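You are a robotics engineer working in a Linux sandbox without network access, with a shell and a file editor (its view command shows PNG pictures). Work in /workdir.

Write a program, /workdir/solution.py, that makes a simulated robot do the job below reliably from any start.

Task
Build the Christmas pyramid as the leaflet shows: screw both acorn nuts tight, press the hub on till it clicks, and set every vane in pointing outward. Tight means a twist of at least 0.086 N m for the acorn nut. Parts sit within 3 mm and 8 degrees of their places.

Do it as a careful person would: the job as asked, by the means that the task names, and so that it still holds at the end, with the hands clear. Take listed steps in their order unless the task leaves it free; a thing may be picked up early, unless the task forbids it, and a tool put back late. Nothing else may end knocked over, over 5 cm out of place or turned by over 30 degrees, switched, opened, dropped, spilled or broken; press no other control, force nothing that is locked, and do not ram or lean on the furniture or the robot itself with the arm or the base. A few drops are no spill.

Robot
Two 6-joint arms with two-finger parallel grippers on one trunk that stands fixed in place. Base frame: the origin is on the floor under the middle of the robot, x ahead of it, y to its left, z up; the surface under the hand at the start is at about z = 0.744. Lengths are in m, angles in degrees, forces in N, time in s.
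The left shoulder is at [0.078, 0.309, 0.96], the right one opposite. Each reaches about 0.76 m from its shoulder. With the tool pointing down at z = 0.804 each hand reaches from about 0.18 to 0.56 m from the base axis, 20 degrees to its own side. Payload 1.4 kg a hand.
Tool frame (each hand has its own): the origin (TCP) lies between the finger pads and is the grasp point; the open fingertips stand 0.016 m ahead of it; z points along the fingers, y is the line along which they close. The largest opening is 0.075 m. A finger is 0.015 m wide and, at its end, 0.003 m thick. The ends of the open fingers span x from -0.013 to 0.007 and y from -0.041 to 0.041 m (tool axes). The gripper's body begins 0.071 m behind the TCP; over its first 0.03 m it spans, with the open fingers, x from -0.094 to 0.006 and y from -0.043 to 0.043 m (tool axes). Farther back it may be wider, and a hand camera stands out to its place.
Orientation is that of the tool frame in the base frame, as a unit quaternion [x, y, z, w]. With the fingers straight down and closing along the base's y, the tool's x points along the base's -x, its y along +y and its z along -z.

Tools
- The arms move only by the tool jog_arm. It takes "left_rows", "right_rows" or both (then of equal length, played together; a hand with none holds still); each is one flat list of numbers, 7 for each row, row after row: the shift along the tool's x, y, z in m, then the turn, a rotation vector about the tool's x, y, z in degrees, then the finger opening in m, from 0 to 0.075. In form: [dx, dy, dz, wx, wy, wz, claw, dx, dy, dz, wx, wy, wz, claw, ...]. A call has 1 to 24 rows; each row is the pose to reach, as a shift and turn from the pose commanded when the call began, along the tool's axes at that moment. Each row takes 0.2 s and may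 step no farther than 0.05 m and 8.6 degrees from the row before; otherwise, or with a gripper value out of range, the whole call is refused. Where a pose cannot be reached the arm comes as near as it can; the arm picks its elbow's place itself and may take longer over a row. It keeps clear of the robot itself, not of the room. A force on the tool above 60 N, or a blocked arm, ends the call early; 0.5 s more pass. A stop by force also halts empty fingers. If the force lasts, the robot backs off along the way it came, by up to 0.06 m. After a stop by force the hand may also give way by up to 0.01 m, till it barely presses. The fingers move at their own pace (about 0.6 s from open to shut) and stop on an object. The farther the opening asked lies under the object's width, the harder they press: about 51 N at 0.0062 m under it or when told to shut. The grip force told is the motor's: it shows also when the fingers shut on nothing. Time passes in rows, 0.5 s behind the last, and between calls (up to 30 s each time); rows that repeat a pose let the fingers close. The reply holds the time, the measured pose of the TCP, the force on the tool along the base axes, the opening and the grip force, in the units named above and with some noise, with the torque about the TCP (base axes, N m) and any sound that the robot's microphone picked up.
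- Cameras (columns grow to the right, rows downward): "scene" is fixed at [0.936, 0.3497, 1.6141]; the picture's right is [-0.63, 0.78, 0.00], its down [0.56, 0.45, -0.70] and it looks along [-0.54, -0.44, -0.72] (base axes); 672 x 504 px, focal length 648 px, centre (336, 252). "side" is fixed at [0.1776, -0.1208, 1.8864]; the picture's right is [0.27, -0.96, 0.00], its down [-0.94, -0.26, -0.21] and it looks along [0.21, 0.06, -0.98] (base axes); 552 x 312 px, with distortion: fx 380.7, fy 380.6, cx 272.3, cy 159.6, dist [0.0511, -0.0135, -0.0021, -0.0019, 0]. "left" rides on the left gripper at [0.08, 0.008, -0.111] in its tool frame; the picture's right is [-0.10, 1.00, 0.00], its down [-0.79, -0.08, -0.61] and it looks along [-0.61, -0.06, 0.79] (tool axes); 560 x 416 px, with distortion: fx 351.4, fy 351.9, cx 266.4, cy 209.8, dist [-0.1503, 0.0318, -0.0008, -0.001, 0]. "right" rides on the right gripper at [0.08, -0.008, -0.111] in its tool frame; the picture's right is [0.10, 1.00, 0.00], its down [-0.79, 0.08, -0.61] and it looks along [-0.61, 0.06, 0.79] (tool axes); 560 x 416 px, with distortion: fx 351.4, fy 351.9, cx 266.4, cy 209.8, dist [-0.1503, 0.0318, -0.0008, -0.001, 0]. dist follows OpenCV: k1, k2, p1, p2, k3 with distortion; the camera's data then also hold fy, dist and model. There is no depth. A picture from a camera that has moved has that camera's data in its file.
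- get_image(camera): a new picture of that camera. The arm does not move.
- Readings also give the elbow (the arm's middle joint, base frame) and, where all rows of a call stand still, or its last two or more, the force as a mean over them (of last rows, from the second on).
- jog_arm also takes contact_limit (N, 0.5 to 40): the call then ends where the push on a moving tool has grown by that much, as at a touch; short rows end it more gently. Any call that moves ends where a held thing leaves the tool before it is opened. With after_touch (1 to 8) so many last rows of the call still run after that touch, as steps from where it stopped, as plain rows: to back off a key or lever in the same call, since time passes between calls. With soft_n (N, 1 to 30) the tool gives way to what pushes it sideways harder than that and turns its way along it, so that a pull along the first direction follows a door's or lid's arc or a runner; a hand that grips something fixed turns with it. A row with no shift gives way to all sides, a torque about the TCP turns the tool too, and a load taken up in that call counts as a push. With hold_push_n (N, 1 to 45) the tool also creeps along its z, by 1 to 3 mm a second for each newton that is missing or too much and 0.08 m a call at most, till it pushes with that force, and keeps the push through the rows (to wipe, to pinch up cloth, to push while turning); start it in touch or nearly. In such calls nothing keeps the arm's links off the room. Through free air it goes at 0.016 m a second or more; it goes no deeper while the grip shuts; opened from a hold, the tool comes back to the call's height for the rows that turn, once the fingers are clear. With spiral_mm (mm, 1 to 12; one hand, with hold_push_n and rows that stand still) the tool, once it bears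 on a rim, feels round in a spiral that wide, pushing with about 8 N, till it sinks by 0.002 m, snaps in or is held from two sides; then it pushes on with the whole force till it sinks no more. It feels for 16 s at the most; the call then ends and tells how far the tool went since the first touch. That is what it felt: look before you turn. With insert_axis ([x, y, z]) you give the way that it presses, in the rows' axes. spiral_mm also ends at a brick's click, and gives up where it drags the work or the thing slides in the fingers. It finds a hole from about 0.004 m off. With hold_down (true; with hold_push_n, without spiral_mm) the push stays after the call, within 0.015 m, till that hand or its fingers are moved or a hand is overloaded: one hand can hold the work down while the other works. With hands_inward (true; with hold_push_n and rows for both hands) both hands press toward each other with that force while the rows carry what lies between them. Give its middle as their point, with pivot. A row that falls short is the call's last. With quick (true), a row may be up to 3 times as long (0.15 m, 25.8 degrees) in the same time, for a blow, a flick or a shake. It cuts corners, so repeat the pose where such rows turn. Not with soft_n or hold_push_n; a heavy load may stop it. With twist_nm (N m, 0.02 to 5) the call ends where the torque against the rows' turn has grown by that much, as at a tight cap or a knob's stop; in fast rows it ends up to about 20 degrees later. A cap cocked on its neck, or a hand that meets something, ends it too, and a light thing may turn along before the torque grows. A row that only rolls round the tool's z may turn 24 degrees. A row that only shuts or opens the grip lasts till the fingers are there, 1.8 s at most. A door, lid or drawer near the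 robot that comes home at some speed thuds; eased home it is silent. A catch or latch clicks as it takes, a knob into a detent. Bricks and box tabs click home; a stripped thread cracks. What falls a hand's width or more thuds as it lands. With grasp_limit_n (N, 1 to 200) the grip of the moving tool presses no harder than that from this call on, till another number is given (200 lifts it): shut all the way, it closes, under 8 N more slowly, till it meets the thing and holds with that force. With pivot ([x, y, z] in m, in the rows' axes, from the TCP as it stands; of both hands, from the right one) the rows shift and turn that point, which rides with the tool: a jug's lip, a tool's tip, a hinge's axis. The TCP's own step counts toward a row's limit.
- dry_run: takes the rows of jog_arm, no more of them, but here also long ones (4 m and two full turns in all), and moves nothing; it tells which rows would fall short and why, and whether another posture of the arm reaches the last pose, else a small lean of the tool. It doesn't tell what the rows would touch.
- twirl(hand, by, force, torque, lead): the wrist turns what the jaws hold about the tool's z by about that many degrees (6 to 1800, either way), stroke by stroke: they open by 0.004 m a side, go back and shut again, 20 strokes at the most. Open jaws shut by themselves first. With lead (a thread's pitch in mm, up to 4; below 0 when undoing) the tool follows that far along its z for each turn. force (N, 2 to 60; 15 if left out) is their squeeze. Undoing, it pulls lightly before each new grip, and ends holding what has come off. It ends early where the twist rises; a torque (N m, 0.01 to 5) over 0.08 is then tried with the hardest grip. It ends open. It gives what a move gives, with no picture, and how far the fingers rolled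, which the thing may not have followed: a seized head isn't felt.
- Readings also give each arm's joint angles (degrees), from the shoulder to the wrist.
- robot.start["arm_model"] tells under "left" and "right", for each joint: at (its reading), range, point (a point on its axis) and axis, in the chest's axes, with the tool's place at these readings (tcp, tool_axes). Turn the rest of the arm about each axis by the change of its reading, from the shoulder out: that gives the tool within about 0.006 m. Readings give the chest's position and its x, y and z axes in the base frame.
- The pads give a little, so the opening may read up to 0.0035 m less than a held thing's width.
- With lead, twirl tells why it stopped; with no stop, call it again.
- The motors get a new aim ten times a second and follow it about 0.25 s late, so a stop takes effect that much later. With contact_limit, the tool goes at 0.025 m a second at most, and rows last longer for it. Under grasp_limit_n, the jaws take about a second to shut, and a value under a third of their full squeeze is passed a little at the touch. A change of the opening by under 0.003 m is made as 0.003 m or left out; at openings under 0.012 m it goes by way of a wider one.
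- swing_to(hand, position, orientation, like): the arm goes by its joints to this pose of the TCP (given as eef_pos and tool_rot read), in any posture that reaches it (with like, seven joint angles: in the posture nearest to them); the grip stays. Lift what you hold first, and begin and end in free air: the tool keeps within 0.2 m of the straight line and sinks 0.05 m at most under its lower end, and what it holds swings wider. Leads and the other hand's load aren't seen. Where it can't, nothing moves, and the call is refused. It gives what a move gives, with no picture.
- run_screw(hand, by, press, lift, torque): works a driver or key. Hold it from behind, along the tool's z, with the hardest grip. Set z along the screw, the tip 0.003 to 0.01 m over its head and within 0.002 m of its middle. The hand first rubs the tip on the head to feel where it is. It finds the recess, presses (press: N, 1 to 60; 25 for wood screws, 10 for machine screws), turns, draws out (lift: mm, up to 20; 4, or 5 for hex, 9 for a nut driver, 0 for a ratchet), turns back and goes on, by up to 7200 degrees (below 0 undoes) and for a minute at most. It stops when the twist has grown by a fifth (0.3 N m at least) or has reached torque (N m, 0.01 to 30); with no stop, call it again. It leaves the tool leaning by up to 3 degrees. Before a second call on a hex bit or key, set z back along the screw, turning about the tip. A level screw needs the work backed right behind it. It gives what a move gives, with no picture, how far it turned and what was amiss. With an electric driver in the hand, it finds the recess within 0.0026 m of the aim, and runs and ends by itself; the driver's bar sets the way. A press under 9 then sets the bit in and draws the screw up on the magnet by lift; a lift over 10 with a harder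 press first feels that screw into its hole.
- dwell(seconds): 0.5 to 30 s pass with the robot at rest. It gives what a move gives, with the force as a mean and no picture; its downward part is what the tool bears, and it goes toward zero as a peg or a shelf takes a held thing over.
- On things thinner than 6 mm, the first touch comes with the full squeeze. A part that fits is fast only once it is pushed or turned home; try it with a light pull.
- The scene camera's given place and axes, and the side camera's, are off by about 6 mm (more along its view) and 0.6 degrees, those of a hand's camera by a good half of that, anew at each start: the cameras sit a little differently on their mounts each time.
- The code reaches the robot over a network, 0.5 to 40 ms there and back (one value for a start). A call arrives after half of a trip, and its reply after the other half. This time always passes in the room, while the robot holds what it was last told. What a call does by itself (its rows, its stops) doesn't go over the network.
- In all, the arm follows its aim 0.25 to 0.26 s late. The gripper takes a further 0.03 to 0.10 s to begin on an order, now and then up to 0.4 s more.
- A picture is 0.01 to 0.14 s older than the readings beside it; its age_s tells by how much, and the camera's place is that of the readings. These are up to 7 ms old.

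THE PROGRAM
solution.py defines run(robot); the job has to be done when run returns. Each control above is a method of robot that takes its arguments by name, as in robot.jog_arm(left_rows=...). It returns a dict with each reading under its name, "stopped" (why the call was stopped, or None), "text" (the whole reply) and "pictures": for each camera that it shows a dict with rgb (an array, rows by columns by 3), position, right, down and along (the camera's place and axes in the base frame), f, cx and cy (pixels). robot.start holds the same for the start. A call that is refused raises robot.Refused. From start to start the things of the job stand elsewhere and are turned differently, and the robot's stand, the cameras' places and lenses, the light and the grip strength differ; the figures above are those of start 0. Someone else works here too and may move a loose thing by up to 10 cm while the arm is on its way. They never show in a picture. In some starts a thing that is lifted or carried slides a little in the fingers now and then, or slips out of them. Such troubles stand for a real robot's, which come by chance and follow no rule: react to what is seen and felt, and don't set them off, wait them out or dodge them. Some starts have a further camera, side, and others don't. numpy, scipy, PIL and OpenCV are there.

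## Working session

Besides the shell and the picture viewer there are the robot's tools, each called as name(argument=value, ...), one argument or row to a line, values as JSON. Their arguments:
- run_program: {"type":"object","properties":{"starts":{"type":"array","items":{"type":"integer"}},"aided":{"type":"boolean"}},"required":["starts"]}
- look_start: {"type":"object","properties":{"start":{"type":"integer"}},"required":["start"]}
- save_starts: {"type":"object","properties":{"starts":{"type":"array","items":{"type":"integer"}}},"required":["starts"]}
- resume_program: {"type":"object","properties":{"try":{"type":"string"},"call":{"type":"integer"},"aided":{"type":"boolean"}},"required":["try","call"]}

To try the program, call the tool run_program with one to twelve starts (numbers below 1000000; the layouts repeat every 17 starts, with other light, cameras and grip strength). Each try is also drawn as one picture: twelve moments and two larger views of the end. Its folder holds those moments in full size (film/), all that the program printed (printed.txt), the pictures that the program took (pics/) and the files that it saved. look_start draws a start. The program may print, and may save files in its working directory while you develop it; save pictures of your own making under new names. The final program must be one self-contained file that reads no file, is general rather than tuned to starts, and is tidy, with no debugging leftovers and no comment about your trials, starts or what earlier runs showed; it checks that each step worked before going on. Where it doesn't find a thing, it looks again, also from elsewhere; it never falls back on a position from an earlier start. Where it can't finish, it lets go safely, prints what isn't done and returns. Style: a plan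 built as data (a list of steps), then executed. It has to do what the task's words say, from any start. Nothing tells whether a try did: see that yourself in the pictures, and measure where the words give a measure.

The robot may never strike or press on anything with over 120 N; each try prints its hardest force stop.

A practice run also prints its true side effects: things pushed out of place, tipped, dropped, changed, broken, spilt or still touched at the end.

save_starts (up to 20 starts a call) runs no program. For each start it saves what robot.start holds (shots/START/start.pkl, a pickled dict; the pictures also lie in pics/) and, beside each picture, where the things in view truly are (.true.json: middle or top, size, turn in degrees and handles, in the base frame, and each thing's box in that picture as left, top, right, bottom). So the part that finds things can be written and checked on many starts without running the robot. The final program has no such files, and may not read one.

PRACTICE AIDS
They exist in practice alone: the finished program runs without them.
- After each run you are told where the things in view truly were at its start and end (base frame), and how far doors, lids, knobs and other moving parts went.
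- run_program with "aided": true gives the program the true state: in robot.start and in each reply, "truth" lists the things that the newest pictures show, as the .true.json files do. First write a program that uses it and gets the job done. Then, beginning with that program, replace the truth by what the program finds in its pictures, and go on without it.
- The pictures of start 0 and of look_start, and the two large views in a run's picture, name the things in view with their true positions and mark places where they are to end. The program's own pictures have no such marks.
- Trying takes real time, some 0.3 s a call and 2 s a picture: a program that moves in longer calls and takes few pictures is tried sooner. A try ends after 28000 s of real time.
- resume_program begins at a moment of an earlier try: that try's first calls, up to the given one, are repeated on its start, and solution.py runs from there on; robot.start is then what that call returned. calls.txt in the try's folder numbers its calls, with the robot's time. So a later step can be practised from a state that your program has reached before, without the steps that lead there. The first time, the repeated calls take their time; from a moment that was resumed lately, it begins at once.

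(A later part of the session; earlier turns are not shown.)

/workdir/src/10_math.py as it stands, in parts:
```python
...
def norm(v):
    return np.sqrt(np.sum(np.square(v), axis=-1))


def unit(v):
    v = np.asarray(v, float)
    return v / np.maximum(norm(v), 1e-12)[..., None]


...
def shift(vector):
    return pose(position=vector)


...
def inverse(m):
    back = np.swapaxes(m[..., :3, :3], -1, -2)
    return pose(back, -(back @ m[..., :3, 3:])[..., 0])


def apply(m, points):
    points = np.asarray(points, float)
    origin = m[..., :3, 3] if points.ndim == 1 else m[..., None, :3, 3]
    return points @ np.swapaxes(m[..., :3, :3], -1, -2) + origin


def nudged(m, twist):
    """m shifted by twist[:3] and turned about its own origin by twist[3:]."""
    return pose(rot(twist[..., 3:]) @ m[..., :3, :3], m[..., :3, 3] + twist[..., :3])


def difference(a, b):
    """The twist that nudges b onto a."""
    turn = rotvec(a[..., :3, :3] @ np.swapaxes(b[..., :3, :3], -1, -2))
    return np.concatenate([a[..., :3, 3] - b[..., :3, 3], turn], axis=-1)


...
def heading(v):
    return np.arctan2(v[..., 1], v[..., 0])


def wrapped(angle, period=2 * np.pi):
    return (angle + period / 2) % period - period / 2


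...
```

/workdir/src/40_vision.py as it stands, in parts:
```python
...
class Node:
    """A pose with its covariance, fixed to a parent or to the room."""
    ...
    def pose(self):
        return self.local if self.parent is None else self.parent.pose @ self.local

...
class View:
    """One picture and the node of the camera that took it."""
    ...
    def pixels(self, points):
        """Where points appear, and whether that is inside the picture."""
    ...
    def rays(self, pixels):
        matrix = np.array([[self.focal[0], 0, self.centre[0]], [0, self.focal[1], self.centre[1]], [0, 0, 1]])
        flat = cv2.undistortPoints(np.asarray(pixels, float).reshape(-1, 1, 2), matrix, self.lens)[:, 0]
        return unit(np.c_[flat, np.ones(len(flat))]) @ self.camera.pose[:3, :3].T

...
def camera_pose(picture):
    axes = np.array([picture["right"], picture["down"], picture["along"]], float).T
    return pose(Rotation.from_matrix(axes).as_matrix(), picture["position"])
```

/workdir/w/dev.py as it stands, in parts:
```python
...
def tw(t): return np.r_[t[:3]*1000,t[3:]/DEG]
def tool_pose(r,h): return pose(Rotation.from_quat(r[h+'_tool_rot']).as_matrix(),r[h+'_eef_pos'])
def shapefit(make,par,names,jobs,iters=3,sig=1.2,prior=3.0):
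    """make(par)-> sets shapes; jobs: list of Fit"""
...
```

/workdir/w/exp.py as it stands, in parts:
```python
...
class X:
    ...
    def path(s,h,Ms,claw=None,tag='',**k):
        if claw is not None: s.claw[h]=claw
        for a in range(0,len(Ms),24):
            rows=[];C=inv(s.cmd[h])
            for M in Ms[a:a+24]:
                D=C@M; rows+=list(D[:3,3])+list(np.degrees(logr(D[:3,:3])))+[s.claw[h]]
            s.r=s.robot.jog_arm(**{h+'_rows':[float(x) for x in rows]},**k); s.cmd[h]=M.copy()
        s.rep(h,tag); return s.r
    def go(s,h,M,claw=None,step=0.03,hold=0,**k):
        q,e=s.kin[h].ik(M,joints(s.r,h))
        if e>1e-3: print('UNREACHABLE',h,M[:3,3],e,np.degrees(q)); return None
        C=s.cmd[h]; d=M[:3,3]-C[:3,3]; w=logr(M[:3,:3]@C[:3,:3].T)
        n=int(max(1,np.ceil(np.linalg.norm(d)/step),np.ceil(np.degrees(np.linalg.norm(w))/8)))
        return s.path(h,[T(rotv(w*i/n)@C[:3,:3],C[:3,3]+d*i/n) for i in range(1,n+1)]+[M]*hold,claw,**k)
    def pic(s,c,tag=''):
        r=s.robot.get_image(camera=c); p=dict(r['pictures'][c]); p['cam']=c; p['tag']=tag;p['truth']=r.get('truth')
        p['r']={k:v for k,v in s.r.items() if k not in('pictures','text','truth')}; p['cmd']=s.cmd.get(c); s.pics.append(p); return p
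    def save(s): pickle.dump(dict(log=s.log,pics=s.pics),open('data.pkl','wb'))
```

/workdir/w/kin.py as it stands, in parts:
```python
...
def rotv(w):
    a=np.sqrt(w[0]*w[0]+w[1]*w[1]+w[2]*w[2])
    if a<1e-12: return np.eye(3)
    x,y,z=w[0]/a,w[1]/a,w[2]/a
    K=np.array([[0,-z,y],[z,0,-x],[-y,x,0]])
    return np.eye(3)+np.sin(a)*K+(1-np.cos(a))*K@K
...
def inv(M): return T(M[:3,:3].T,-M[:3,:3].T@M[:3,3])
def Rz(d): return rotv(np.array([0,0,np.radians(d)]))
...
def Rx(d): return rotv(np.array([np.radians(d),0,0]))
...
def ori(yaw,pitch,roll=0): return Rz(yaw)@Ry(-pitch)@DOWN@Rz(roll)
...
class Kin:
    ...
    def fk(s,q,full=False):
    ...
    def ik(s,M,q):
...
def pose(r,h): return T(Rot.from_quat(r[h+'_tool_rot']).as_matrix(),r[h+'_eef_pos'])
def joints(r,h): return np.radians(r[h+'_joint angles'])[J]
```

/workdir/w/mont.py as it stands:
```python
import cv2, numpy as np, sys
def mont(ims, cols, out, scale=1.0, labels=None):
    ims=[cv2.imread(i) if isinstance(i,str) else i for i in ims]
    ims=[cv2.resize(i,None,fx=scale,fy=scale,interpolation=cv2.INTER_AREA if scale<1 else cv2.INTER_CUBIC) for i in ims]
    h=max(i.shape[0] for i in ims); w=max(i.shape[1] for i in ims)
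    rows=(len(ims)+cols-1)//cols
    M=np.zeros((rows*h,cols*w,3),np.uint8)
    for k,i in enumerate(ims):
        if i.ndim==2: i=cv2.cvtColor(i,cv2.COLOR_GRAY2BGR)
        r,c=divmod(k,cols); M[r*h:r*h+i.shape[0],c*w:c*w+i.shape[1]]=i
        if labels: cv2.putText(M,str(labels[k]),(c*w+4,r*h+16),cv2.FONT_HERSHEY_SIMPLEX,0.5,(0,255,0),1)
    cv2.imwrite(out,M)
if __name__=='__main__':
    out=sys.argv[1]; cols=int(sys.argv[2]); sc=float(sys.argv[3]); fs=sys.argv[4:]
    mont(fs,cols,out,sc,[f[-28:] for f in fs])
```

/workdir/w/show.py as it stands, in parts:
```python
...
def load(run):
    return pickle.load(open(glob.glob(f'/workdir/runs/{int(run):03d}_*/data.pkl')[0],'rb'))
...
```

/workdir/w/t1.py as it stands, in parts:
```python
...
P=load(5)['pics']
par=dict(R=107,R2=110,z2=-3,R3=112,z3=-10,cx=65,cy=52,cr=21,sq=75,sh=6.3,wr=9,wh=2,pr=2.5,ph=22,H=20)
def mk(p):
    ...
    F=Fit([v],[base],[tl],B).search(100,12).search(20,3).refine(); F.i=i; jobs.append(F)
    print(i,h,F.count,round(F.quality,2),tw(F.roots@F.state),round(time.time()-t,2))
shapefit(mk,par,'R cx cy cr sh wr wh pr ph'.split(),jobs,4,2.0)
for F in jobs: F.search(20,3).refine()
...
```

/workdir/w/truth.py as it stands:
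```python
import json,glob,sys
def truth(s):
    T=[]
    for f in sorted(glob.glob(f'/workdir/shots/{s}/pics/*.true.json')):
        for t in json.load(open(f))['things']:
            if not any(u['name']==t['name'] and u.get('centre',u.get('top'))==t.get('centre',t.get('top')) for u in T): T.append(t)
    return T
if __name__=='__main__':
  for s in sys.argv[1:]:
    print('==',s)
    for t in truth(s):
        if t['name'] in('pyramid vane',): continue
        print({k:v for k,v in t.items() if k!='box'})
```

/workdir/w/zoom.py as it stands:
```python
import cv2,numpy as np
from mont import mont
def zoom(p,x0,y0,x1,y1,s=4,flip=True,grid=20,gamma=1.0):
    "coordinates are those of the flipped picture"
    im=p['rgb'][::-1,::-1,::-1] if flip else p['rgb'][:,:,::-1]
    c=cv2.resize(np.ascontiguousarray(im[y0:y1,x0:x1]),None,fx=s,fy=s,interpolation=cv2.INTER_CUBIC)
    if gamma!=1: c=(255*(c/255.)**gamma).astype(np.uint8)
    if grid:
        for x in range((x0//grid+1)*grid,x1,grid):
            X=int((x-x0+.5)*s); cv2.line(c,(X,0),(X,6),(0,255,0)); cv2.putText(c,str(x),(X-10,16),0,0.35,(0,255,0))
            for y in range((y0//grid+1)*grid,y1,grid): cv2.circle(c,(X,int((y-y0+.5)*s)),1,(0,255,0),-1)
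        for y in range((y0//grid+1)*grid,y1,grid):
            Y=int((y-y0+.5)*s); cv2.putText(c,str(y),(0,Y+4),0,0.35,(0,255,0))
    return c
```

View /workdir/w/a.png

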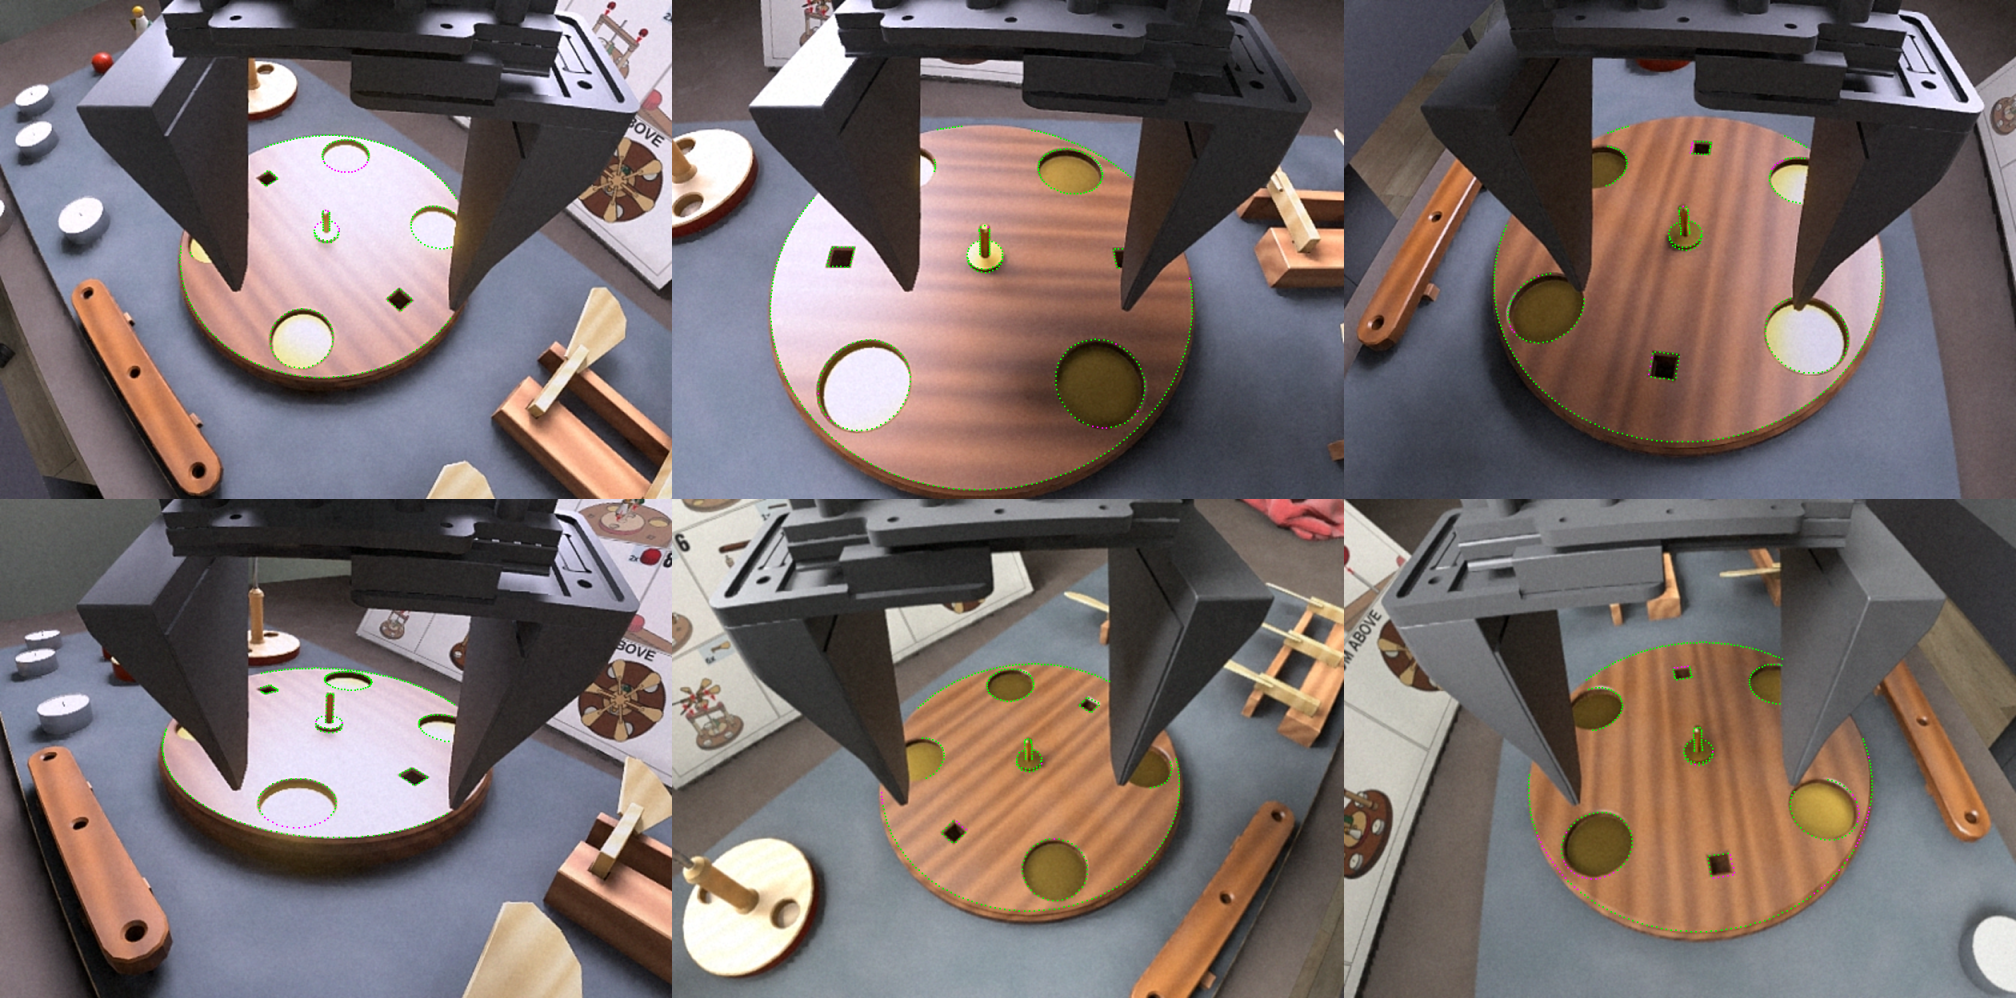

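```bash
cd /workdir; cat > w/t2.py <<'E'
exec(open('w/t1.py').read().split("shapefit(")[0].replace("print(i,h","(i,h").replace("R=107","R=108.7").replace("cx=65,cy=52,cr=21","cx=66.2,cy=51.7,cr=20.2").replace("wh=2,","wh=3,").replace("ph=22","ph=23.5"))
from scipy.optimize import least_squares
def model(x,p):
    h=p['cam']; T0=tool_pose(p['r'],h); m=inverse(T0)@camera_pose(p)
    c=shift([.38,0,.8]); return nudged(c,x[:6])@inverse(c)@T0@nudged(m,x[6:12])
cam={}
for h in HANDS:
    J=[F for F in jobs if P[F.i]['cam']==h and F.i!=28]
    def res(x):
        return np.concatenate([tw(difference(model(x,P[F.i])@shift([0,0,.25]),F.views[0].camera.pose@shift([0,0,.25])))/[1,1,1,.2,.2,.2] for F in J]+[tw(x[6:])/[3,3,3,.3,.3,.3]])
    s=least_squares(res,np.zeros(12),x_scale=1e-3); print(h,tw(s.x[:6]),tw(s.x[6:])); print(s.fun[:-6].reshape(-1,6)*[1,1,1,.2,.2,.2]); cam[h]=s.x
VW={}
def V(i):
    if i not in VW: VW[i]=View(P[i],Node(model(cam[P[i]['cam']],P[i])))
    return VW[i]
pickle.dump({i:model(cam[P[i]['cam']],P[i]) for i in range(len(P)) if P[i]['cam'] in HANDS},open('w/cams5.pkl','wb'))
O=np.array([.384,-.0165,.747])
def tri(*obs):
    A=np.zeros((3,3));b=np.zeros(3)
    for i,u,v in obs:
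        d=V(i).rays([559-u,415-v])[0]; M=np.eye(3)-np.outer(d,d); A+=M;b+=M@V(i).camera.position
    x=np.linalg.solve(A,b)
    return (x-O)*1000,np.array([norm(V(i).pixels(x)[0]-[559-u,415-v]) for i,u,v in obs])
def onz(i,u,v,z):
    d=V(i).rays([559-u,415-v])[0];c=V(i).camera.position; return (c+d*(O[2]+z/1000-c[2])/d[2]-O)*1000
print('bar near-left',tri((16,213,318),(17,(895-605)/.9,294/.9),(18,(1563-1210)/.9,255/.9)))
print('bar far-left',tri((16,231.5,261.5),(17,287.5,281),(18,333.5,267)))
print('thin near',tri((16,245,218),(17,256.5,240.5),(18,283,254)),'far',tri((16,248.5,207.5),(17,248.5,231),(18,267,252)))
print('stem root top L',tri((16,241,291),(17,335,284.5),(21,139.5,324)),'R',tri((16,257,293.5),(17,347.5,276.5),(21,134,338.5)))
print('stem end top L',tri((16,271,195),(17,266,203.5),(21,260,351)),'R',tri((16,283.5,197),(17,277,197.5),(21,257,368)))
print('stem root bottom',tri((16,243,302.5),(17,331.5,297)))
print('blade',tri((16,323,166),(17,262,159),(21,(955-605-22)/.9,415+10))); print(tri((16,316,148),(17,244,149)),tri((16,297,133),(17,221,146)))
print('blade root',tri((16,258,216),(21,228,337),(18,297,220)),tri((16,283,228),(21,223.5,372.5)))
print('blade side L',tri((16,259,131),(21,(933-605)/.9,(746-454)/.9),(20,305/.9-27,(583-454)/.9+8)))
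for n,(i,u,v) in dict(a=(16,100/.9,325/.9),b=(16,280/.9,370/.9),c=(14,(1445-1008)/.9,(1490-1122)/.9),d=(14,(1510-1008)/.9,(1310-1122)/.9),e=(40,(1502-1288)/1.15,(868-478)/1.15),f=(38,386/1.15,(705-478)/1.15),g=(7,(2010-1512)/.9,(615-374)/.9)).items(): print(n,onz(i,u,v,0))
print('stand',tri((36,(917-644)/1.15,471/1.15),(37,(1571-1288)/1.15,281/1.15),(39,(966-644)/1.15,(699-478)/1.15)),onz(36,(917-644)/1.15,471/1.15,0),onz(36,(1075-644)/1.15,464/1.15,0),onz(36,(917-644)/1.15,455/1.15,14),onz(36,(1066-644)/1.15,412/1.15,14))
E
python3 w/t2.py
```

```text
left [ 4.14 -3.15  6.91  0.34 -2.13  1.1 ] [ 4.06 -2.6  -3.24 -0.18  0.01 -0.32]
[[-2.32 -1.17 -1.12 -0.16  0.15  0.09]
 [-0.59 -0.15 -0.32 -0.15  0.08  0.03]
 [ 1.34  0.85  1.97 -0.07  0.19 -0.07]
 [-0.02  1.14  1.01  0.15  0.01 -0.04]
 [ 1.58 -0.67 -1.54  0.24 -0.23 -0.11]]
right [  2.34 -12.29  -4.43  -2.93   1.43   0.65] [ 3.4  -1.91 -6.59  0.28 -0.07 -0.28]
[[ 4.29  2.3   1.24 -0.06 -0.07 -0.22]
 [ 1.09  2.35  0.39 -0.04 -0.01  0.05]
 [-1.76  0.08 -1.4   0.12 -0.02  0.12]
 [-1.86  0.57 -1.21  0.04  0.01 -0.07]
 [-1.55  1.54 -2.32  0.18  0.18 -0.06]
 [ 1.35 -0.45  2.21  0.24 -0.26 -0.04]
 [-0.92 -1.4  -2.09 -0.15 -0.09  0.26]
 [ 1.25 -1.95 -2.68 -0.2  -0.24 -0.17]
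 [-1.34 -1.82 -4.31 -0.17  0.32 -0.22]
 [ 1.27 -0.82  8.05  0.29 -0.2  -0.02]
 [-1.82 -0.41  2.1   0.19 -0.23  0.27]]
bar near-left (array([-155.45, -172.11,   28.85]), array([3.09, 4.5 , 1.42]))
bar far-left (array([-127.69, -172.85,   30.39]), array([1.83, 0.58, 1.39]))
thin near (array([-102.86, -172.7 ,   32.78]), array([2.28, 1.3 , 1.16])) far (array([ -95.25, -172.6 ,   31.8 ]), array([2.53, 1.32, 1.56]))
stem root top L (array([-147.2 , -212.21,   24.33]), array([69.18, 38.95, 99.45])) R (array([-146.57, -220.  ,   24.16]), array([ 69.71,  36.38, 101.48]))
stem end top L (array([ -87.93, -211.74,   22.46]), array([ 56.27,  33.09, 100.66])) R (array([ -87.26, -219.43,   22.95]), array([ 57.18,  31.86, 104.45]))
stem root bottom (array([-146.78, -183.84,   31.72]), array([1.7, 1.7]))
blade (array([ -36.06, -237.43,    0.03]), array([45.89, 18.25, 90.84]))
(array([ -48.55, -200.26,   37.19]), array([1.  , 1.02])) (array([ -44.74, -187.61,   42.89]), array([1.27, 1.32]))
blade root (array([-107.29, -213.54,   22.25]), array([70.15, 88.09, 16.32])) (array([-110.69, -233.38,   36.77]), array([81.95, 94.06]))
blade side L (array([ -71.41, -201.96,   60.2 ]), array([ 60.38, 117.95,  42.75]))
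a [-184.12 -121.8     0.  ]
b [-182.7  -224.72    0.  ]
c [-156.29 -411.97    0.  ]
d [  54.81 -418.84    0.  ]
e [-187.55  391.83    0.  ]
f [148.04 398.96   0.  ]
g [147.26 123.03   0.  ]
stand (array([ 69.41, 373.36,   6.2 ]), array([2.52, 1.17, 3.23])) [ 74.7  376.53   0.  ] [ 72.5  280.17   0.  ] [ 74.95 374.62  14.  ] [102.36 280.16  14.  ]
```

```bash
cd /workdir; cat > src/30_arm.py <<'E'


# ---------------------------------------------------------------------------
# The arm: a turning foot, three joints in one plane, and a two-joint wrist.
# ---------------------------------------------------------------------------

class Arm:
    """Forward and inverse kinematics from robot.start["arm_model"]."""

    def __init__(self, start, side):
        model = start["arm_model"][side]
        chest = pose(np.array(start["chest axes"]).T, start["chest position"])
        self.moving = [k for k, (low, high) in enumerate(model["range"]) if high > low]
        self.at = np.radians(model["at"])[self.moving]
        self.limits = np.radians(model["range"])[self.moving]
        self.points = apply(chest, np.array(model["point"])[self.moving])
        self.axes = unit(np.array(model["axis"])[self.moving] @ chest[:3, :3].T)
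        self.tool = chest @ pose(Rotation.from_matrix(np.array(model["tool_axes"]).T).as_matrix(), model["tcp"])
        self.foot = self.points[0]
        wrist = self.points[5] + self.axes[5] * (self.axes[5] @ (self.points[4] - self.points[5]))
        self.wrist = apply(inverse(self.tool), wrist)
        outward = np.cross(self.axes[1], Z)
        self.bearing = heading(outward)
        chain = np.vstack([self.points[1:4], wrist]) - self.foot
        flat = chain @ outward + 1j * chain[:, 2]
        self.shoulder, self.links = flat[0], np.diff(flat)

    def frames(self, joints):
        """How each link has moved from the model's posture."""
        moved, result = np.eye(4), []
        for k in range(6):
            turn = rot(np.multiply.outer(joints[..., k] - self.at[k], self.axes[k]))
            moved = moved @ pose(turn, self.points[k] - turn @ self.points[k])
            result.append(moved)
        return result

    def forward(self, joints):
        return self.frames(joints)[-1] @ self.tool

    def skeleton(self, joints):
        """Foot, shoulder, elbow, the forearm's end and the wrist's centre."""
        frames = self.frames(joints)
        points = [apply(frames[k], self.points[k]) for k in range(4)]
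        return np.stack(points + [apply(frames[5] @ self.tool, self.wrist)], axis=-2)

    def jacobian(self, joints):
        frames = self.frames(joints)
        axes = np.array([frame[:3, :3] @ axis for frame, axis in zip(frames, self.axes)])
        points = np.array([apply(frame, point) for frame, point in zip(frames, self.points)])
        return np.hstack([np.cross(axes, (frames[5] @ self.tool)[:3, 3] - points), axes]).T

    def solve(self, tools):
        """Joint angles for tool poses, and the angle left to the nearest limit (below 0: out of reach)."""
        wrist = apply(tools, self.wrist) - self.foot
        outward = unit(wrist * [1, 1, 0])
        across = np.cross(Z, outward)
        ahead = tools[..., :3, 2]
        last = np.sum(ahead * outward, axis=-1) + 1j * ahead[..., 2]
        last = last / np.maximum(np.abs(last), 1e-9) * abs(self.links[2])
        span = np.sum(wrist * outward, axis=-1) + 1j * wrist[..., 2] - last - self.shoulder
        upper, fore = np.abs(self.links[:2])
        cosine = (np.abs(span) ** 2 - upper ** 2 - fore ** 2) / (2 * upper * fore)
        bend = np.exp(-1j * np.arccos(np.clip(cosine, -1, 1)))
        first = span / (upper + fore * bend)
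        pitch = [-np.angle(now / then) for now, then in zip((first, first * bend, last), self.links)]
        sway = np.arcsin(np.clip(np.sum(ahead * across, axis=-1), -1, 1)) - np.arcsin(self.tool[:3, 2] @ self.axes[1])
        sway = sway * np.sign(np.cross(self.axes[4], self.tool[:3, 2]) @ self.axes[1])
        turn = wrapped(heading(outward) - self.bearing) * self.axes[0, 2]
        joints = self.at + np.stack([turn, pitch[0], pitch[1] - pitch[0], pitch[2] - pitch[1], sway, 0 * sway], axis=-1)
        rest = inverse(self.forward(joints)) @ tools
        roll = heading(rest[..., :3, 0]) * np.sign(self.axes[5] @ self.tool[:3, 2])
        joints[..., 5] = wrapped(joints[..., 5] + roll)
        room = np.minimum(joints - self.limits[:, 0], self.limits[:, 1] - joints).min(axis=-1)
        return joints, np.where(cosine > 1, np.minimum(room, 0) + 1 - cosine, room)
E
cat > w/t3.py <<'E'
exec(open('w/t1.py').read().split("shapefit(")[0].replace("print(i,h","(i,h").replace("R=107","R=108.7").replace("cx=65,cy=52,cr=21","cx=66.2,cy=51.7,cr=20.2").replace("wh=2,","wh=3,").replace("ph=22","ph=23.5"))
from scipy.optimize import least_squares
st=pickle.load(open('shots/5/start.pkl','rb')); A={h:Arm(st,h) for h in HANDS}
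for i in (0,7,28): 
    h=P[i]['cam'];q,r=A[h].solve(tool_pose(P[i]['r'],h)); print(q/DEG,P[i]['r'][h+'_joint angles'],tw(difference(A[h].forward(q),tool_pose(P[i]['r'],h))),A[h].wrist*1000,np.abs(A[h].links)*1000)
def model(x,p):
    h=p['cam']; T0=tool_pose(p['r'],h); m=inverse(T0)@camera_pose(p); x=x[12:24] if h=='right' else x
    q=A[h].solve(T0)[0]
    return A[h].forward(q+x[:6])@nudged(m,x[6:12])
J=[F for F in jobs if F.i!=28]
def res(x):
    K=shift(x[24:27])
    return np.concatenate([tw(difference(model(x,P[F.i])@shift([0,0,.25]),K@F.views[0].camera.pose@shift([0,0,.25])))/[.5,.5,.5,.15,.15,.15] for F in J]+[np.r_[x[k:k+6]/2/DEG,tw(x[k+6:k+12])/[3,3,3,.3,.3,.3]] for k in(0,12)]+[x[24:27]/[.003,.0005,.004]])
s=least_squares(res,np.zeros(27),x_scale=1e-3); x=s.x
for k in(0,12): print(x[k:k+6]/DEG,tw(x[k+6:k+12]))
print(x[24:]*1000); print(s.fun[:6*len(J)].reshape(-1,6)*[.5,.5,.5,.15,.15,.15])
cam={h:x for h in HANDS}
exec("VW={}"+open('w/t2.py').read().split("VW={}")[1].replace(",(21,139.5,324)","").replace(",(21,134,338.5)","").replace(",(21,260,351)","").replace(",(21,257,368)",""))
E
python3 w/t3.py
```

```text
[38.6  17.04 95.91 67.44 90.11 -1.66] [38.6, 17.1, 0.0, 95.8, 67.5, 90.1, -1.7] [ 0.03  0.   -0.01  0.01 -0.01  0.  ] [ -43.95    0.   -166.36] [263.99 252.23  73.96]
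[  37.68   42.3    74.46   63.29   89.9  -102.71] [37.7, 42.2, 0.0, 74.7, 63.2, 89.9, -102.7] [ 0.03  0.    0.    0.   -0.01 -0.  ] [ -43.95    0.   -166.36] [263.99 252.23  73.96]
[ 40.07  41.4   74.18  65.14  90.09 -54.22] [40.0, 41.3, 0.0, 74.3, 65.1, 90.1, -54.3] [-0.12  0.04  0.02  0.03  0.03  0.  ] [ -44.06   -0.07 -166.23] [264.04 252.16  74.05]
[ 1.61 -1.06  0.68 -0.64  1.66  3.  ] [ 5.58 -4.63 -8.53 -0.35 -0.27  0.04]
[-0.33  0.55 -0.44  2.91  1.29 -1.31] [  2.49  -1.99 -10.67   0.3   -0.08   0.  ]
[-7.54 -1.69  4.17]
[[ 1.81 -0.51 -0.65  0.01  0.07 -0.14]
 [-0.22  0.93 -0.43  0.02  0.12  0.13]
 [-0.97  0.89 -0.11  0.15  0.05  0.19]
 [-0.92  0.71  0.33  0.04  0.05  0.01]
 [-1.02 -0.04  0.24  0.12  0.08  0.03]
 [ 1.42 -0.25  0.41  0.16 -0.28 -0.19]
 [-0.66  0.16 -0.54 -0.1  -0.01  0.32]
 [-0.55 -1.39 -0.69 -0.08 -0.05 -0.1 ]
 [-0.42 -1.48 -0.04  0.04  0.55  0.08]
 [ 0.9  -0.65  1.34  0.09 -0.3  -0.57]
 [-0.65  0.53  0.52  0.04 -0.32 -0.02]
 [ 0.63  0.43 -1.35 -0.05  0.11  0.03]
 [ 0.21 -0.1  -0.58 -0.05  0.03 -0.04]
 [-0.4  -1.06  1.66  0.01  0.13 -0.14]
 [-0.05 -0.76  1.76  0.37 -0.05 -0.13]
 [ 0.69  0.89 -1.81 -0.21  0.21  0.19]]
bar near-left (array([-168.41, -168.04,   26.33]), array([1.21, 3.96, 4.05]))
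bar far-left (array([-140.79, -168.81,   27.46]), array([1.24, 0.89, 1.47]))
thin near (array([-116.07, -168.69,   29.45]), array([0.66, 0.96, 1.69])) far (array([-108.52, -168.59,   28.33]), array([0.35, 1.22, 1.49]))
stem root top L (array([-158.5 , -180.09,   41.34]), array([0.22, 0.22])) R (array([-158.56, -186.94,   41.67]), array([1.2 , 1.17]))
stem end top L (array([-106.9 , -180.58,   41.36]), array([0.22, 0.23])) R (array([-107.07, -186.98,   41.8 ]), array([0.41, 0.42]))
stem root bottom (array([-159.22, -180.18,   28.89]), array([0.15, 0.15]))
blade (array([ -47.4 , -233.22,   -6.55]), array([45.46, 16.38, 87.79]))
(array([ -61.08, -196.6 ,   32.59]), array([0.46, 0.46])) (array([ -57.15, -184.05,   38.31]), array([0.18, 0.19]))
blade root (array([-119.48, -209.06,   17.65]), array([69.21, 85.87, 15.38])) (array([-121.46, -229.15,   32.23]), array([80.25, 92.26]))
blade side L (array([ -81.68, -197.83,   56.04]), array([ 58.82, 116.65,  42.72]))
a [-196.34 -118.73    0.  ]
b [-194.91 -220.67    0.  ]
c [-171.18 -406.84    0.  ]
d [  33.06 -410.8     0.  ]
e [-184.53  396.08    0.  ]
f [140.16 392.82   0.  ]
g [137.87 127.73   0.  ]
stand (array([ 67.8 , 368.22,   4.56]), array([1.19, 2.2 , 1.13])) [ 71.57 368.5    0.  ] [ 70.33 273.46   0.  ] [ 71.88 366.6   14.  ] [ 99.38 273.86  14.  ]
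```

```bash
cd /workdir; python3 - <<'E'
import sys; sys.path.insert(0,'w')
from zoom import *; from show import load
P=load(5)['pics']
g=0.75
a=[zoom(P[36],320,185,380,400,4.4,gamma=g),zoom(P[38],470,0,545,240,3.94,gamma=g),zoom(P[37],385,0,545,265,3.57,gamma=g)]
b=[zoom(P[38],260,180,325,290,4.3,gamma=g),zoom(P[38],400,170,470,285,4.1,gamma=g),zoom(P[38],320,298,400,386,3.5,gamma=g),zoom(P[39],440,270,530,350,3.2,gamma=g)]
mont(b,2,'w/b.png'); a.append(cv2.imread('w/b.png'))
h=max(i.shape[0] for i in a)
cv2.imwrite('w/a.png',np.hstack([np.pad(i,((0,h-i.shape[0]),(0,0),(0,0))) for i in a]))
mont([zoom(P[13],70,165,450,310,2.6,gamma=g),zoom(P[9],10,195,150,405,2.6,gamma=g)[:377],zoom(P[9],120,200,420,300,3.2,gamma=.6),zoom(P[40],235,180,445,312,2.8,gamma=g)],2,'w/b.png',0.85)
from truth import *
R=[]
for s in range(17):
    T=truth(s); g=lambda n:np.array(sorted([t['centre'] for t in T if n in t['name']],key=lambda c:c[1]))
    v=g('vane');p=g('pillar');b=g('beam')
    if len(v)<6 or len(p)<2: continue
    u=p.mean(0)-v.mean(0); a=np.arctan2(u[1],u[0])-np.arctan2(0.59,0.112)
    M=np.array([[np.cos(a),np.sin(a),0],[-np.sin(a),np.cos(a),0],[0,0,1]])
    f=lambda x:(x-b[0])@M.T*1000
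    v=f(v); v=v[np.lexsort((v[:,1],v[:,0]>130))]
    R.append(np.vstack([v,f(p),f(g('carou'))]))
np.set_printoptions(suppress=True,precision=2); print(np.c_[np.mean(R,0),np.std(R,0)])
E
```

```text
[[  61.36 -339.79   12.71    0.49    0.41    0.46]
 [  61.24 -259.77   12.71    0.45    0.36    0.46]
 [  60.87 -179.72   12.71    0.41    0.43    0.46]
 [ 211.23 -339.54   12.71    0.4     0.46    0.46]
 [ 211.15 -259.42   12.71    0.39    0.47    0.46]
 [ 210.97 -179.54   12.71    0.38    0.44    0.46]
 [ 248.37  300.53   60.      0.39    0.4     0.  ]
 [ 247.98  360.59   60.      0.37    0.43    0.  ]
 [ 228.52  198.74   65.53    1.47   10.34    0.5 ]]
```

View /workdir/w/a.png

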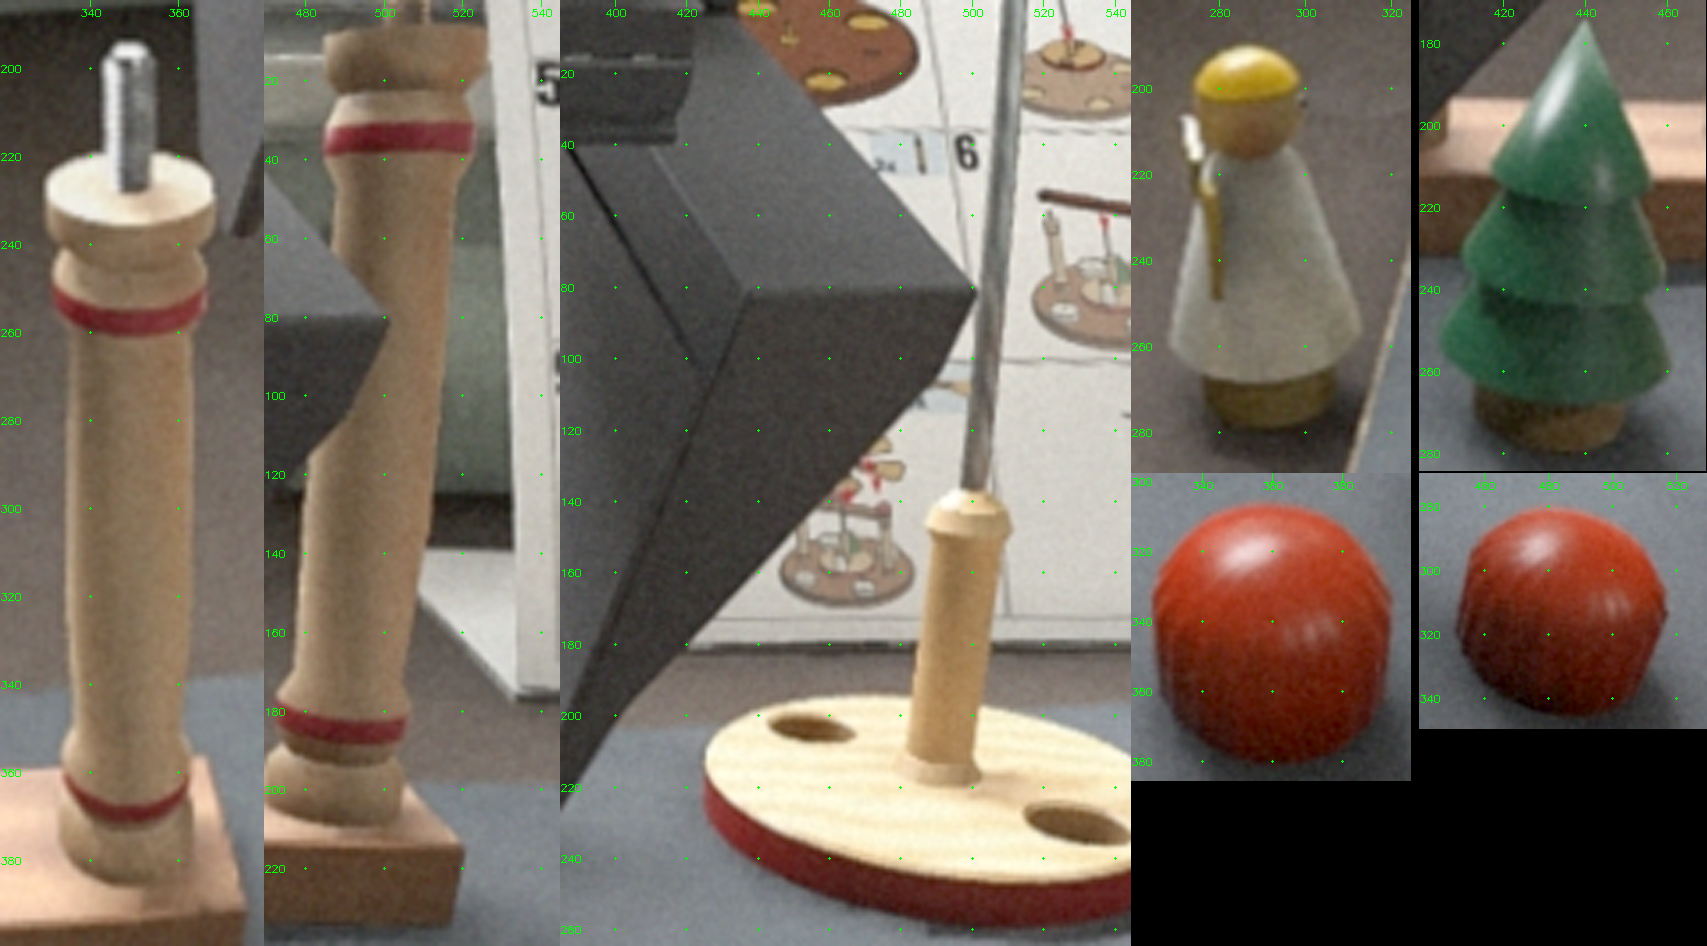

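View /workdir/w/b.png

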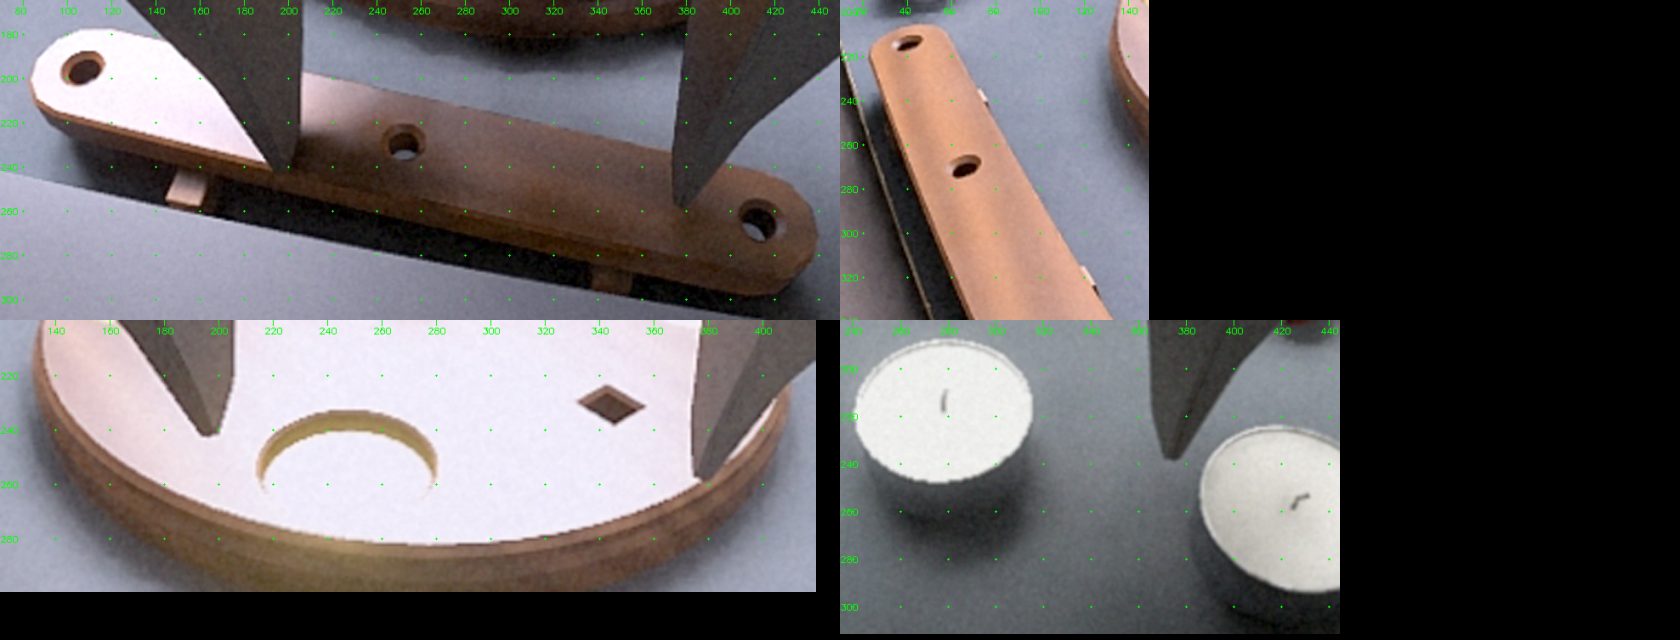

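```bash
cd /workdir; cat > solution.py <<'E'
import sys; sys.path.insert(0,'/workdir/w')
from exp import *
def run(robot):
    sys.stdout=open('log.txt','w')
    x=X(robot); rng=np.random.default_rng(2)
    t=[t for t in robot.start['truth'] if 'beam' in t['name']][0]
    K=T(Rz(t['yaw']+90),t['centre'])@T(None,[.16,0,-.013])
    foot={'left':np.array([.06,.3]),'right':np.array([.06,-.3])}
    def jgo(h,M,tag=''):
        k=x.kin[h]; q0=k.ik(x.cmd[h],joints(x.r,h))[0]; q1,e=k.ik(M,k.at)
        if e>1e-4 or np.min(np.minimum(q1-k.lim[:,0],k.lim[:,1]-q1))<0.08 or q1[2]<0.5: return False
        n=int(np.abs(q1-q0).sum()/0.1)+1
        Ms=[k.fk(q0+(q1-q0)*i/n) for i in range(1,n+1)]
        for m in Ms:
            l=(inv(K)@m)[:3,3]
            if l[2]<(0.19 if l[1]>0.02 else 0.075) or l[0]>0.12 or m[0,3]<0.27: return False
        x.path(h,Ms+[Ms[-1]],tag=tag); return True
    park={'left':T(ori(30,0),[0.29,0.45,1.0]),'right':T(ori(-30,0),[0.29,-0.45,1.0])}
    for h in park: x.go(h,park[h])
    x.pic('scene'); x.pic('side')
    for h in('right','left'):
        n=0
        while n<30:
            tg=(K@[rng.uniform(-.12,.1),rng.uniform(-.33,.02) if h=='right' else rng.uniform(-.05,.33),.02,1])[:3]
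            yaw=np.degrees(np.arctan2(*(tg[:2]-foot[h])[::-1]))
            R=Rz(yaw)@Rx(rng.normal()*15)@ori(0,rng.uniform(-15,30),rng.uniform(-80,80)*rng.uniform())
            a=R@np.array([-0.61,0,0.79]); d=rng.uniform(.2,.42)
            if a[2]<-.4 and jgo(h,T(R,tg-a*(d-.135))): x.pic(h,'cal'); n+=1
        if h=='right':
            M0=T(ori(20,15),(K@[-.04,-.02,.09,1])[:3]); x.go(h,M0)
            for i in range(12):
                x.go(h,T(rotv(rng.normal(size=3)*0.015)@M0[:3,:3],M0[:3,3]+rng.normal(size=3)*0.005),step=0.004,hold=1); x.pic(h,'fine')
        x.go(h,park[h])
    x.go('right',T(ori(60,40),[0.25,-0.03,1.0]))
    for r,w in((0,.075),(40,.075),(90,.075),(110,0.0),(70,0.03),(-60,0.03),(-110,0.03)):
        x.go('left',T(ori(-30,0,r),[0.34,0.14,0.98]),claw=w,hold=2); x.pic('right','grip'); x.pic('left','own')
    x.save(); sys.stdout.flush()
E
```

```text
(no output)
```

run_program(
  starts=[22,6,9],
  aided=true,
)

```text
start 22: the program ran to its end; ended at 372 s after 194 calls; force stops 0; side effects: none; picture: runs/008_start22/film.png
truly, at the start (base frame, m): carousel with spindle middle [0.452, 0.184, 0.825], turned -60.0 degrees; turned angel middle [0.424, 0.4, 0.759], turned 21.0 degrees; turned spruce middle [0.412, 0.326, 0.771], turned 71.0 degrees; turned pillar middle [0.472, 0.284, 0.82], turned -90.0 degrees; turned pillar middle [0.471, 0.344, 0.82], turned -90.0 degrees; cross beam middle [0.224, -0.016, 0.76], turned -90.0 degrees; pyramid vane middle [0.435, -0.196, 0.772], turned 0.0 degrees; pyramid vane middle [0.435, -0.276, 0.772], turned 0.0 degrees; pyramid vane middle [0.435, -0.356, 0.772], turned 0.0 degrees; pyramid vane middle [0.285, -0.196, 0.772], turned 0.0 degrees; pyramid vane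 middle [0.285, -0.276, 0.772], turned 0.0 degrees; pyramid vane middle [0.285, -0.356, 0.772], turned 0.0 degrees; wax tea light middle [0.247, 0.134, 0.755], turned -90.0 degrees; wax tea light middle [0.19, 0.215, 0.75], turned 166.0 degrees; wax tea light middle [0.247, 0.274, 0.755], turned -90.0 degrees; wax tea light middle [0.264, 0.347, 0.755], turned -18.0 degrees
truly, at the end (base frame, m): carousel with spindle middle [0.452, 0.184, 0.825], turned -60.0 degrees; turned angel middle [0.424, 0.4, 0.759], turned 21.0 degrees; turned spruce middle [0.412, 0.326, 0.771], turned 71.0 degrees; turned pillar middle [0.472, 0.284, 0.82], turned -90.0 degrees; turned pillar middle [0.471, 0.344, 0.82], turned -90.0 degrees; cross beam middle [0.224, -0.016, 0.76], turned -90.0 degrees; pyramid vane middle [0.435, -0.196, 0.772], turned 0.0 degrees; pyramid vane middle [0.435, -0.276, 0.772], turned 0.0 degrees; pyramid vane middle [0.435, -0.356, 0.772], turned 0.0 degrees; pyramid vane middle [0.285, -0.196, 0.772], turned 0.0 degrees; pyramid vane middle [0.285, -0.276, 0.772], turned 0.0 degrees; pyramid vane middle [0.285, -0.356, 0.772], turned 0.0 degrees; wax tea light middle [0.247, 0.134, 0.755], turned -90.0 degrees; wax tea light middle [0.19, 0.215, 0.75], turned 166.0 degrees; wax tea light middle [0.247, 0.274, 0.755], turned -90.0 degrees; wax tea light middle [0.264, 0.347, 0.755], turned -18.0 degrees

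start 6: the program ran to its end; ended at 380 s after 194 calls; force stops 0; side effects: none; picture: runs/008_start6/film.png
truly, at the start (base frame, m): carousel with spindle middle [0.622, 0.17, 0.835], turned -66.0 degrees; turned angel middle [0.603, 0.423, 0.755], turned 163.0 degrees; turned spruce middle [0.5, 0.375, 0.781], turned 133.0 degrees; turned pillar middle [0.653, 0.267, 0.83], turned -96.0 degrees; turned pillar middle [0.66, 0.326, 0.83], turned -96.0 degrees; cross beam middle [0.372, -0.004, 0.77], turned -96.0 degrees; pyramid vane middle [0.561, -0.206, 0.782], turned -6.0 degrees; pyramid vane middle [0.552, -0.285, 0.782], turned -6.0 degrees; pyramid vane middle [0.543, -0.365, 0.782], turned -6.0 degrees; pyramid vane middle [0.412, -0.189, 0.782], turned -6.0 degrees; pyramid vane middle [0.403, -0.269, 0.782], turned -6.0 degrees; pyramid vane middle [0.394, -0.348, 0.782], turned -6.0 degrees; wax tea light middle [0.377, 0.13, 0.765], turned 150.0 degrees; wax tea light middle [0.42, 0.212, 0.765], turned -96.0 degrees; wax tea light middle [0.428, 0.282, 0.765], turned -96.0 degrees; wax tea light middle [0.54, 0.314, 0.765], turned -150.0 degrees
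truly, at the end (base frame, m): carousel with spindle middle [0.622, 0.17, 0.835], turned -66.0 degrees; turned angel middle [0.603, 0.423, 0.755], turned 163.0 degrees; turned spruce middle [0.5, 0.375, 0.781], turned 133.0 degrees; turned pillar middle [0.653, 0.267, 0.83], turned -96.0 degrees; turned pillar middle [0.66, 0.326, 0.83], turned -96.0 degrees; cross beam middle [0.372, -0.004, 0.77], turned -96.0 degrees; pyramid vane middle [0.561, -0.206, 0.782], turned -6.0 degrees; pyramid vane middle [0.552, -0.285, 0.782], turned -6.0 degrees; pyramid vane middle [0.543, -0.365, 0.782], turned -6.0 degrees; pyramid vane middle [0.412, -0.189, 0.782], turned -6.0 degrees; pyramid vane middle [0.403, -0.269, 0.782], turned -6.0 degrees; pyramid vane middle [0.394, -0.348, 0.782], turned -6.0 degrees; wax tea light middle [0.377, 0.13, 0.765], turned 150.0 degrees; wax tea light middle [0.42, 0.212, 0.765], turned -96.0 degrees; wax tea light middle [0.428, 0.282, 0.765], turned -96.0 degrees; wax tea light middle [0.54, 0.314, 0.765], turned -150.0 degrees

start 9: the program ran to its end; ended at 388 s after 198 calls; force stops 0; side effects: none; picture: runs/008_start9/film.png
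truly, at the start (base frame, m): carousel with spindle middle [0.633, 0.006, 0.838], turned -64.0 degrees; turned angel middle [0.5, 0.262, 0.757], turned -177.0 degrees; turned spruce middle [0.569, 0.206, 0.784], turned 94.0 degrees; turned pillar middle [0.66, 0.104, 0.833], turned -94.0 degrees; turned pillar middle [0.664, 0.164, 0.833], turned -94.0 degrees; cross beam middle [0.39, -0.178, 0.773], turned -94.0 degrees; pyramid vane middle [0.587, -0.372, 0.785], turned -4.0 degrees; pyramid vane middle [0.581, -0.452, 0.785], turned -4.0 degrees; pyramid vane middle [0.575, -0.532, 0.785], turned -4.0 degrees; pyramid vane middle [0.437, -0.361, 0.785], turned -4.0 degrees; pyramid vane middle [0.432, -0.441, 0.785], turned -4.0 degrees; pyramid vane middle [0.426, -0.521, 0.785], turned -4.0 degrees; wax tea light middle [0.425, -0.03, 0.768], turned -94.0 degrees; wax tea light middle [0.43, 0.04, 0.768], turned -94.0 degrees; wax tea light middle [0.435, 0.11, 0.768], turned -94.0 degrees; wax tea light middle [0.433, 0.204, 0.768], turned 79.0 degrees
truly, at the end (base frame, m): carousel with spindle middle [0.633, 0.006, 0.838], turned -64.0 degrees; turned angel middle [0.5, 0.262, 0.757], turned -177.0 degrees; turned spruce middle [0.569, 0.206, 0.784], turned 94.0 degrees; turned pillar middle [0.66, 0.104, 0.833], turned -94.0 degrees; turned pillar middle [0.664, 0.164, 0.833], turned -94.0 degrees; cross beam middle [0.39, -0.178, 0.773], turned -94.0 degrees; pyramid vane middle [0.587, -0.372, 0.785], turned -4.0 degrees; pyramid vane middle [0.581, -0.452, 0.785], turned -4.0 degrees; pyramid vane middle [0.575, -0.532, 0.785], turned -4.0 degrees; pyramid vane middle [0.437, -0.361, 0.785], turned -4.0 degrees; pyramid vane middle [0.432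, -0.441, 0.785], turned -4.0 degrees; pyramid vane middle [0.426, -0.521, 0.785], turned -4.0 degrees; wax tea light middle [0.425, -0.03, 0.768], turned -94.0 degrees; wax tea light middle [0.43, 0.04, 0.768], turned -94.0 degrees; wax tea light middle [0.435, 0.11, 0.768], turned -94.0 degrees; wax tea light middle [0.433, 0.204, 0.768], turned 79.0 degrees
```

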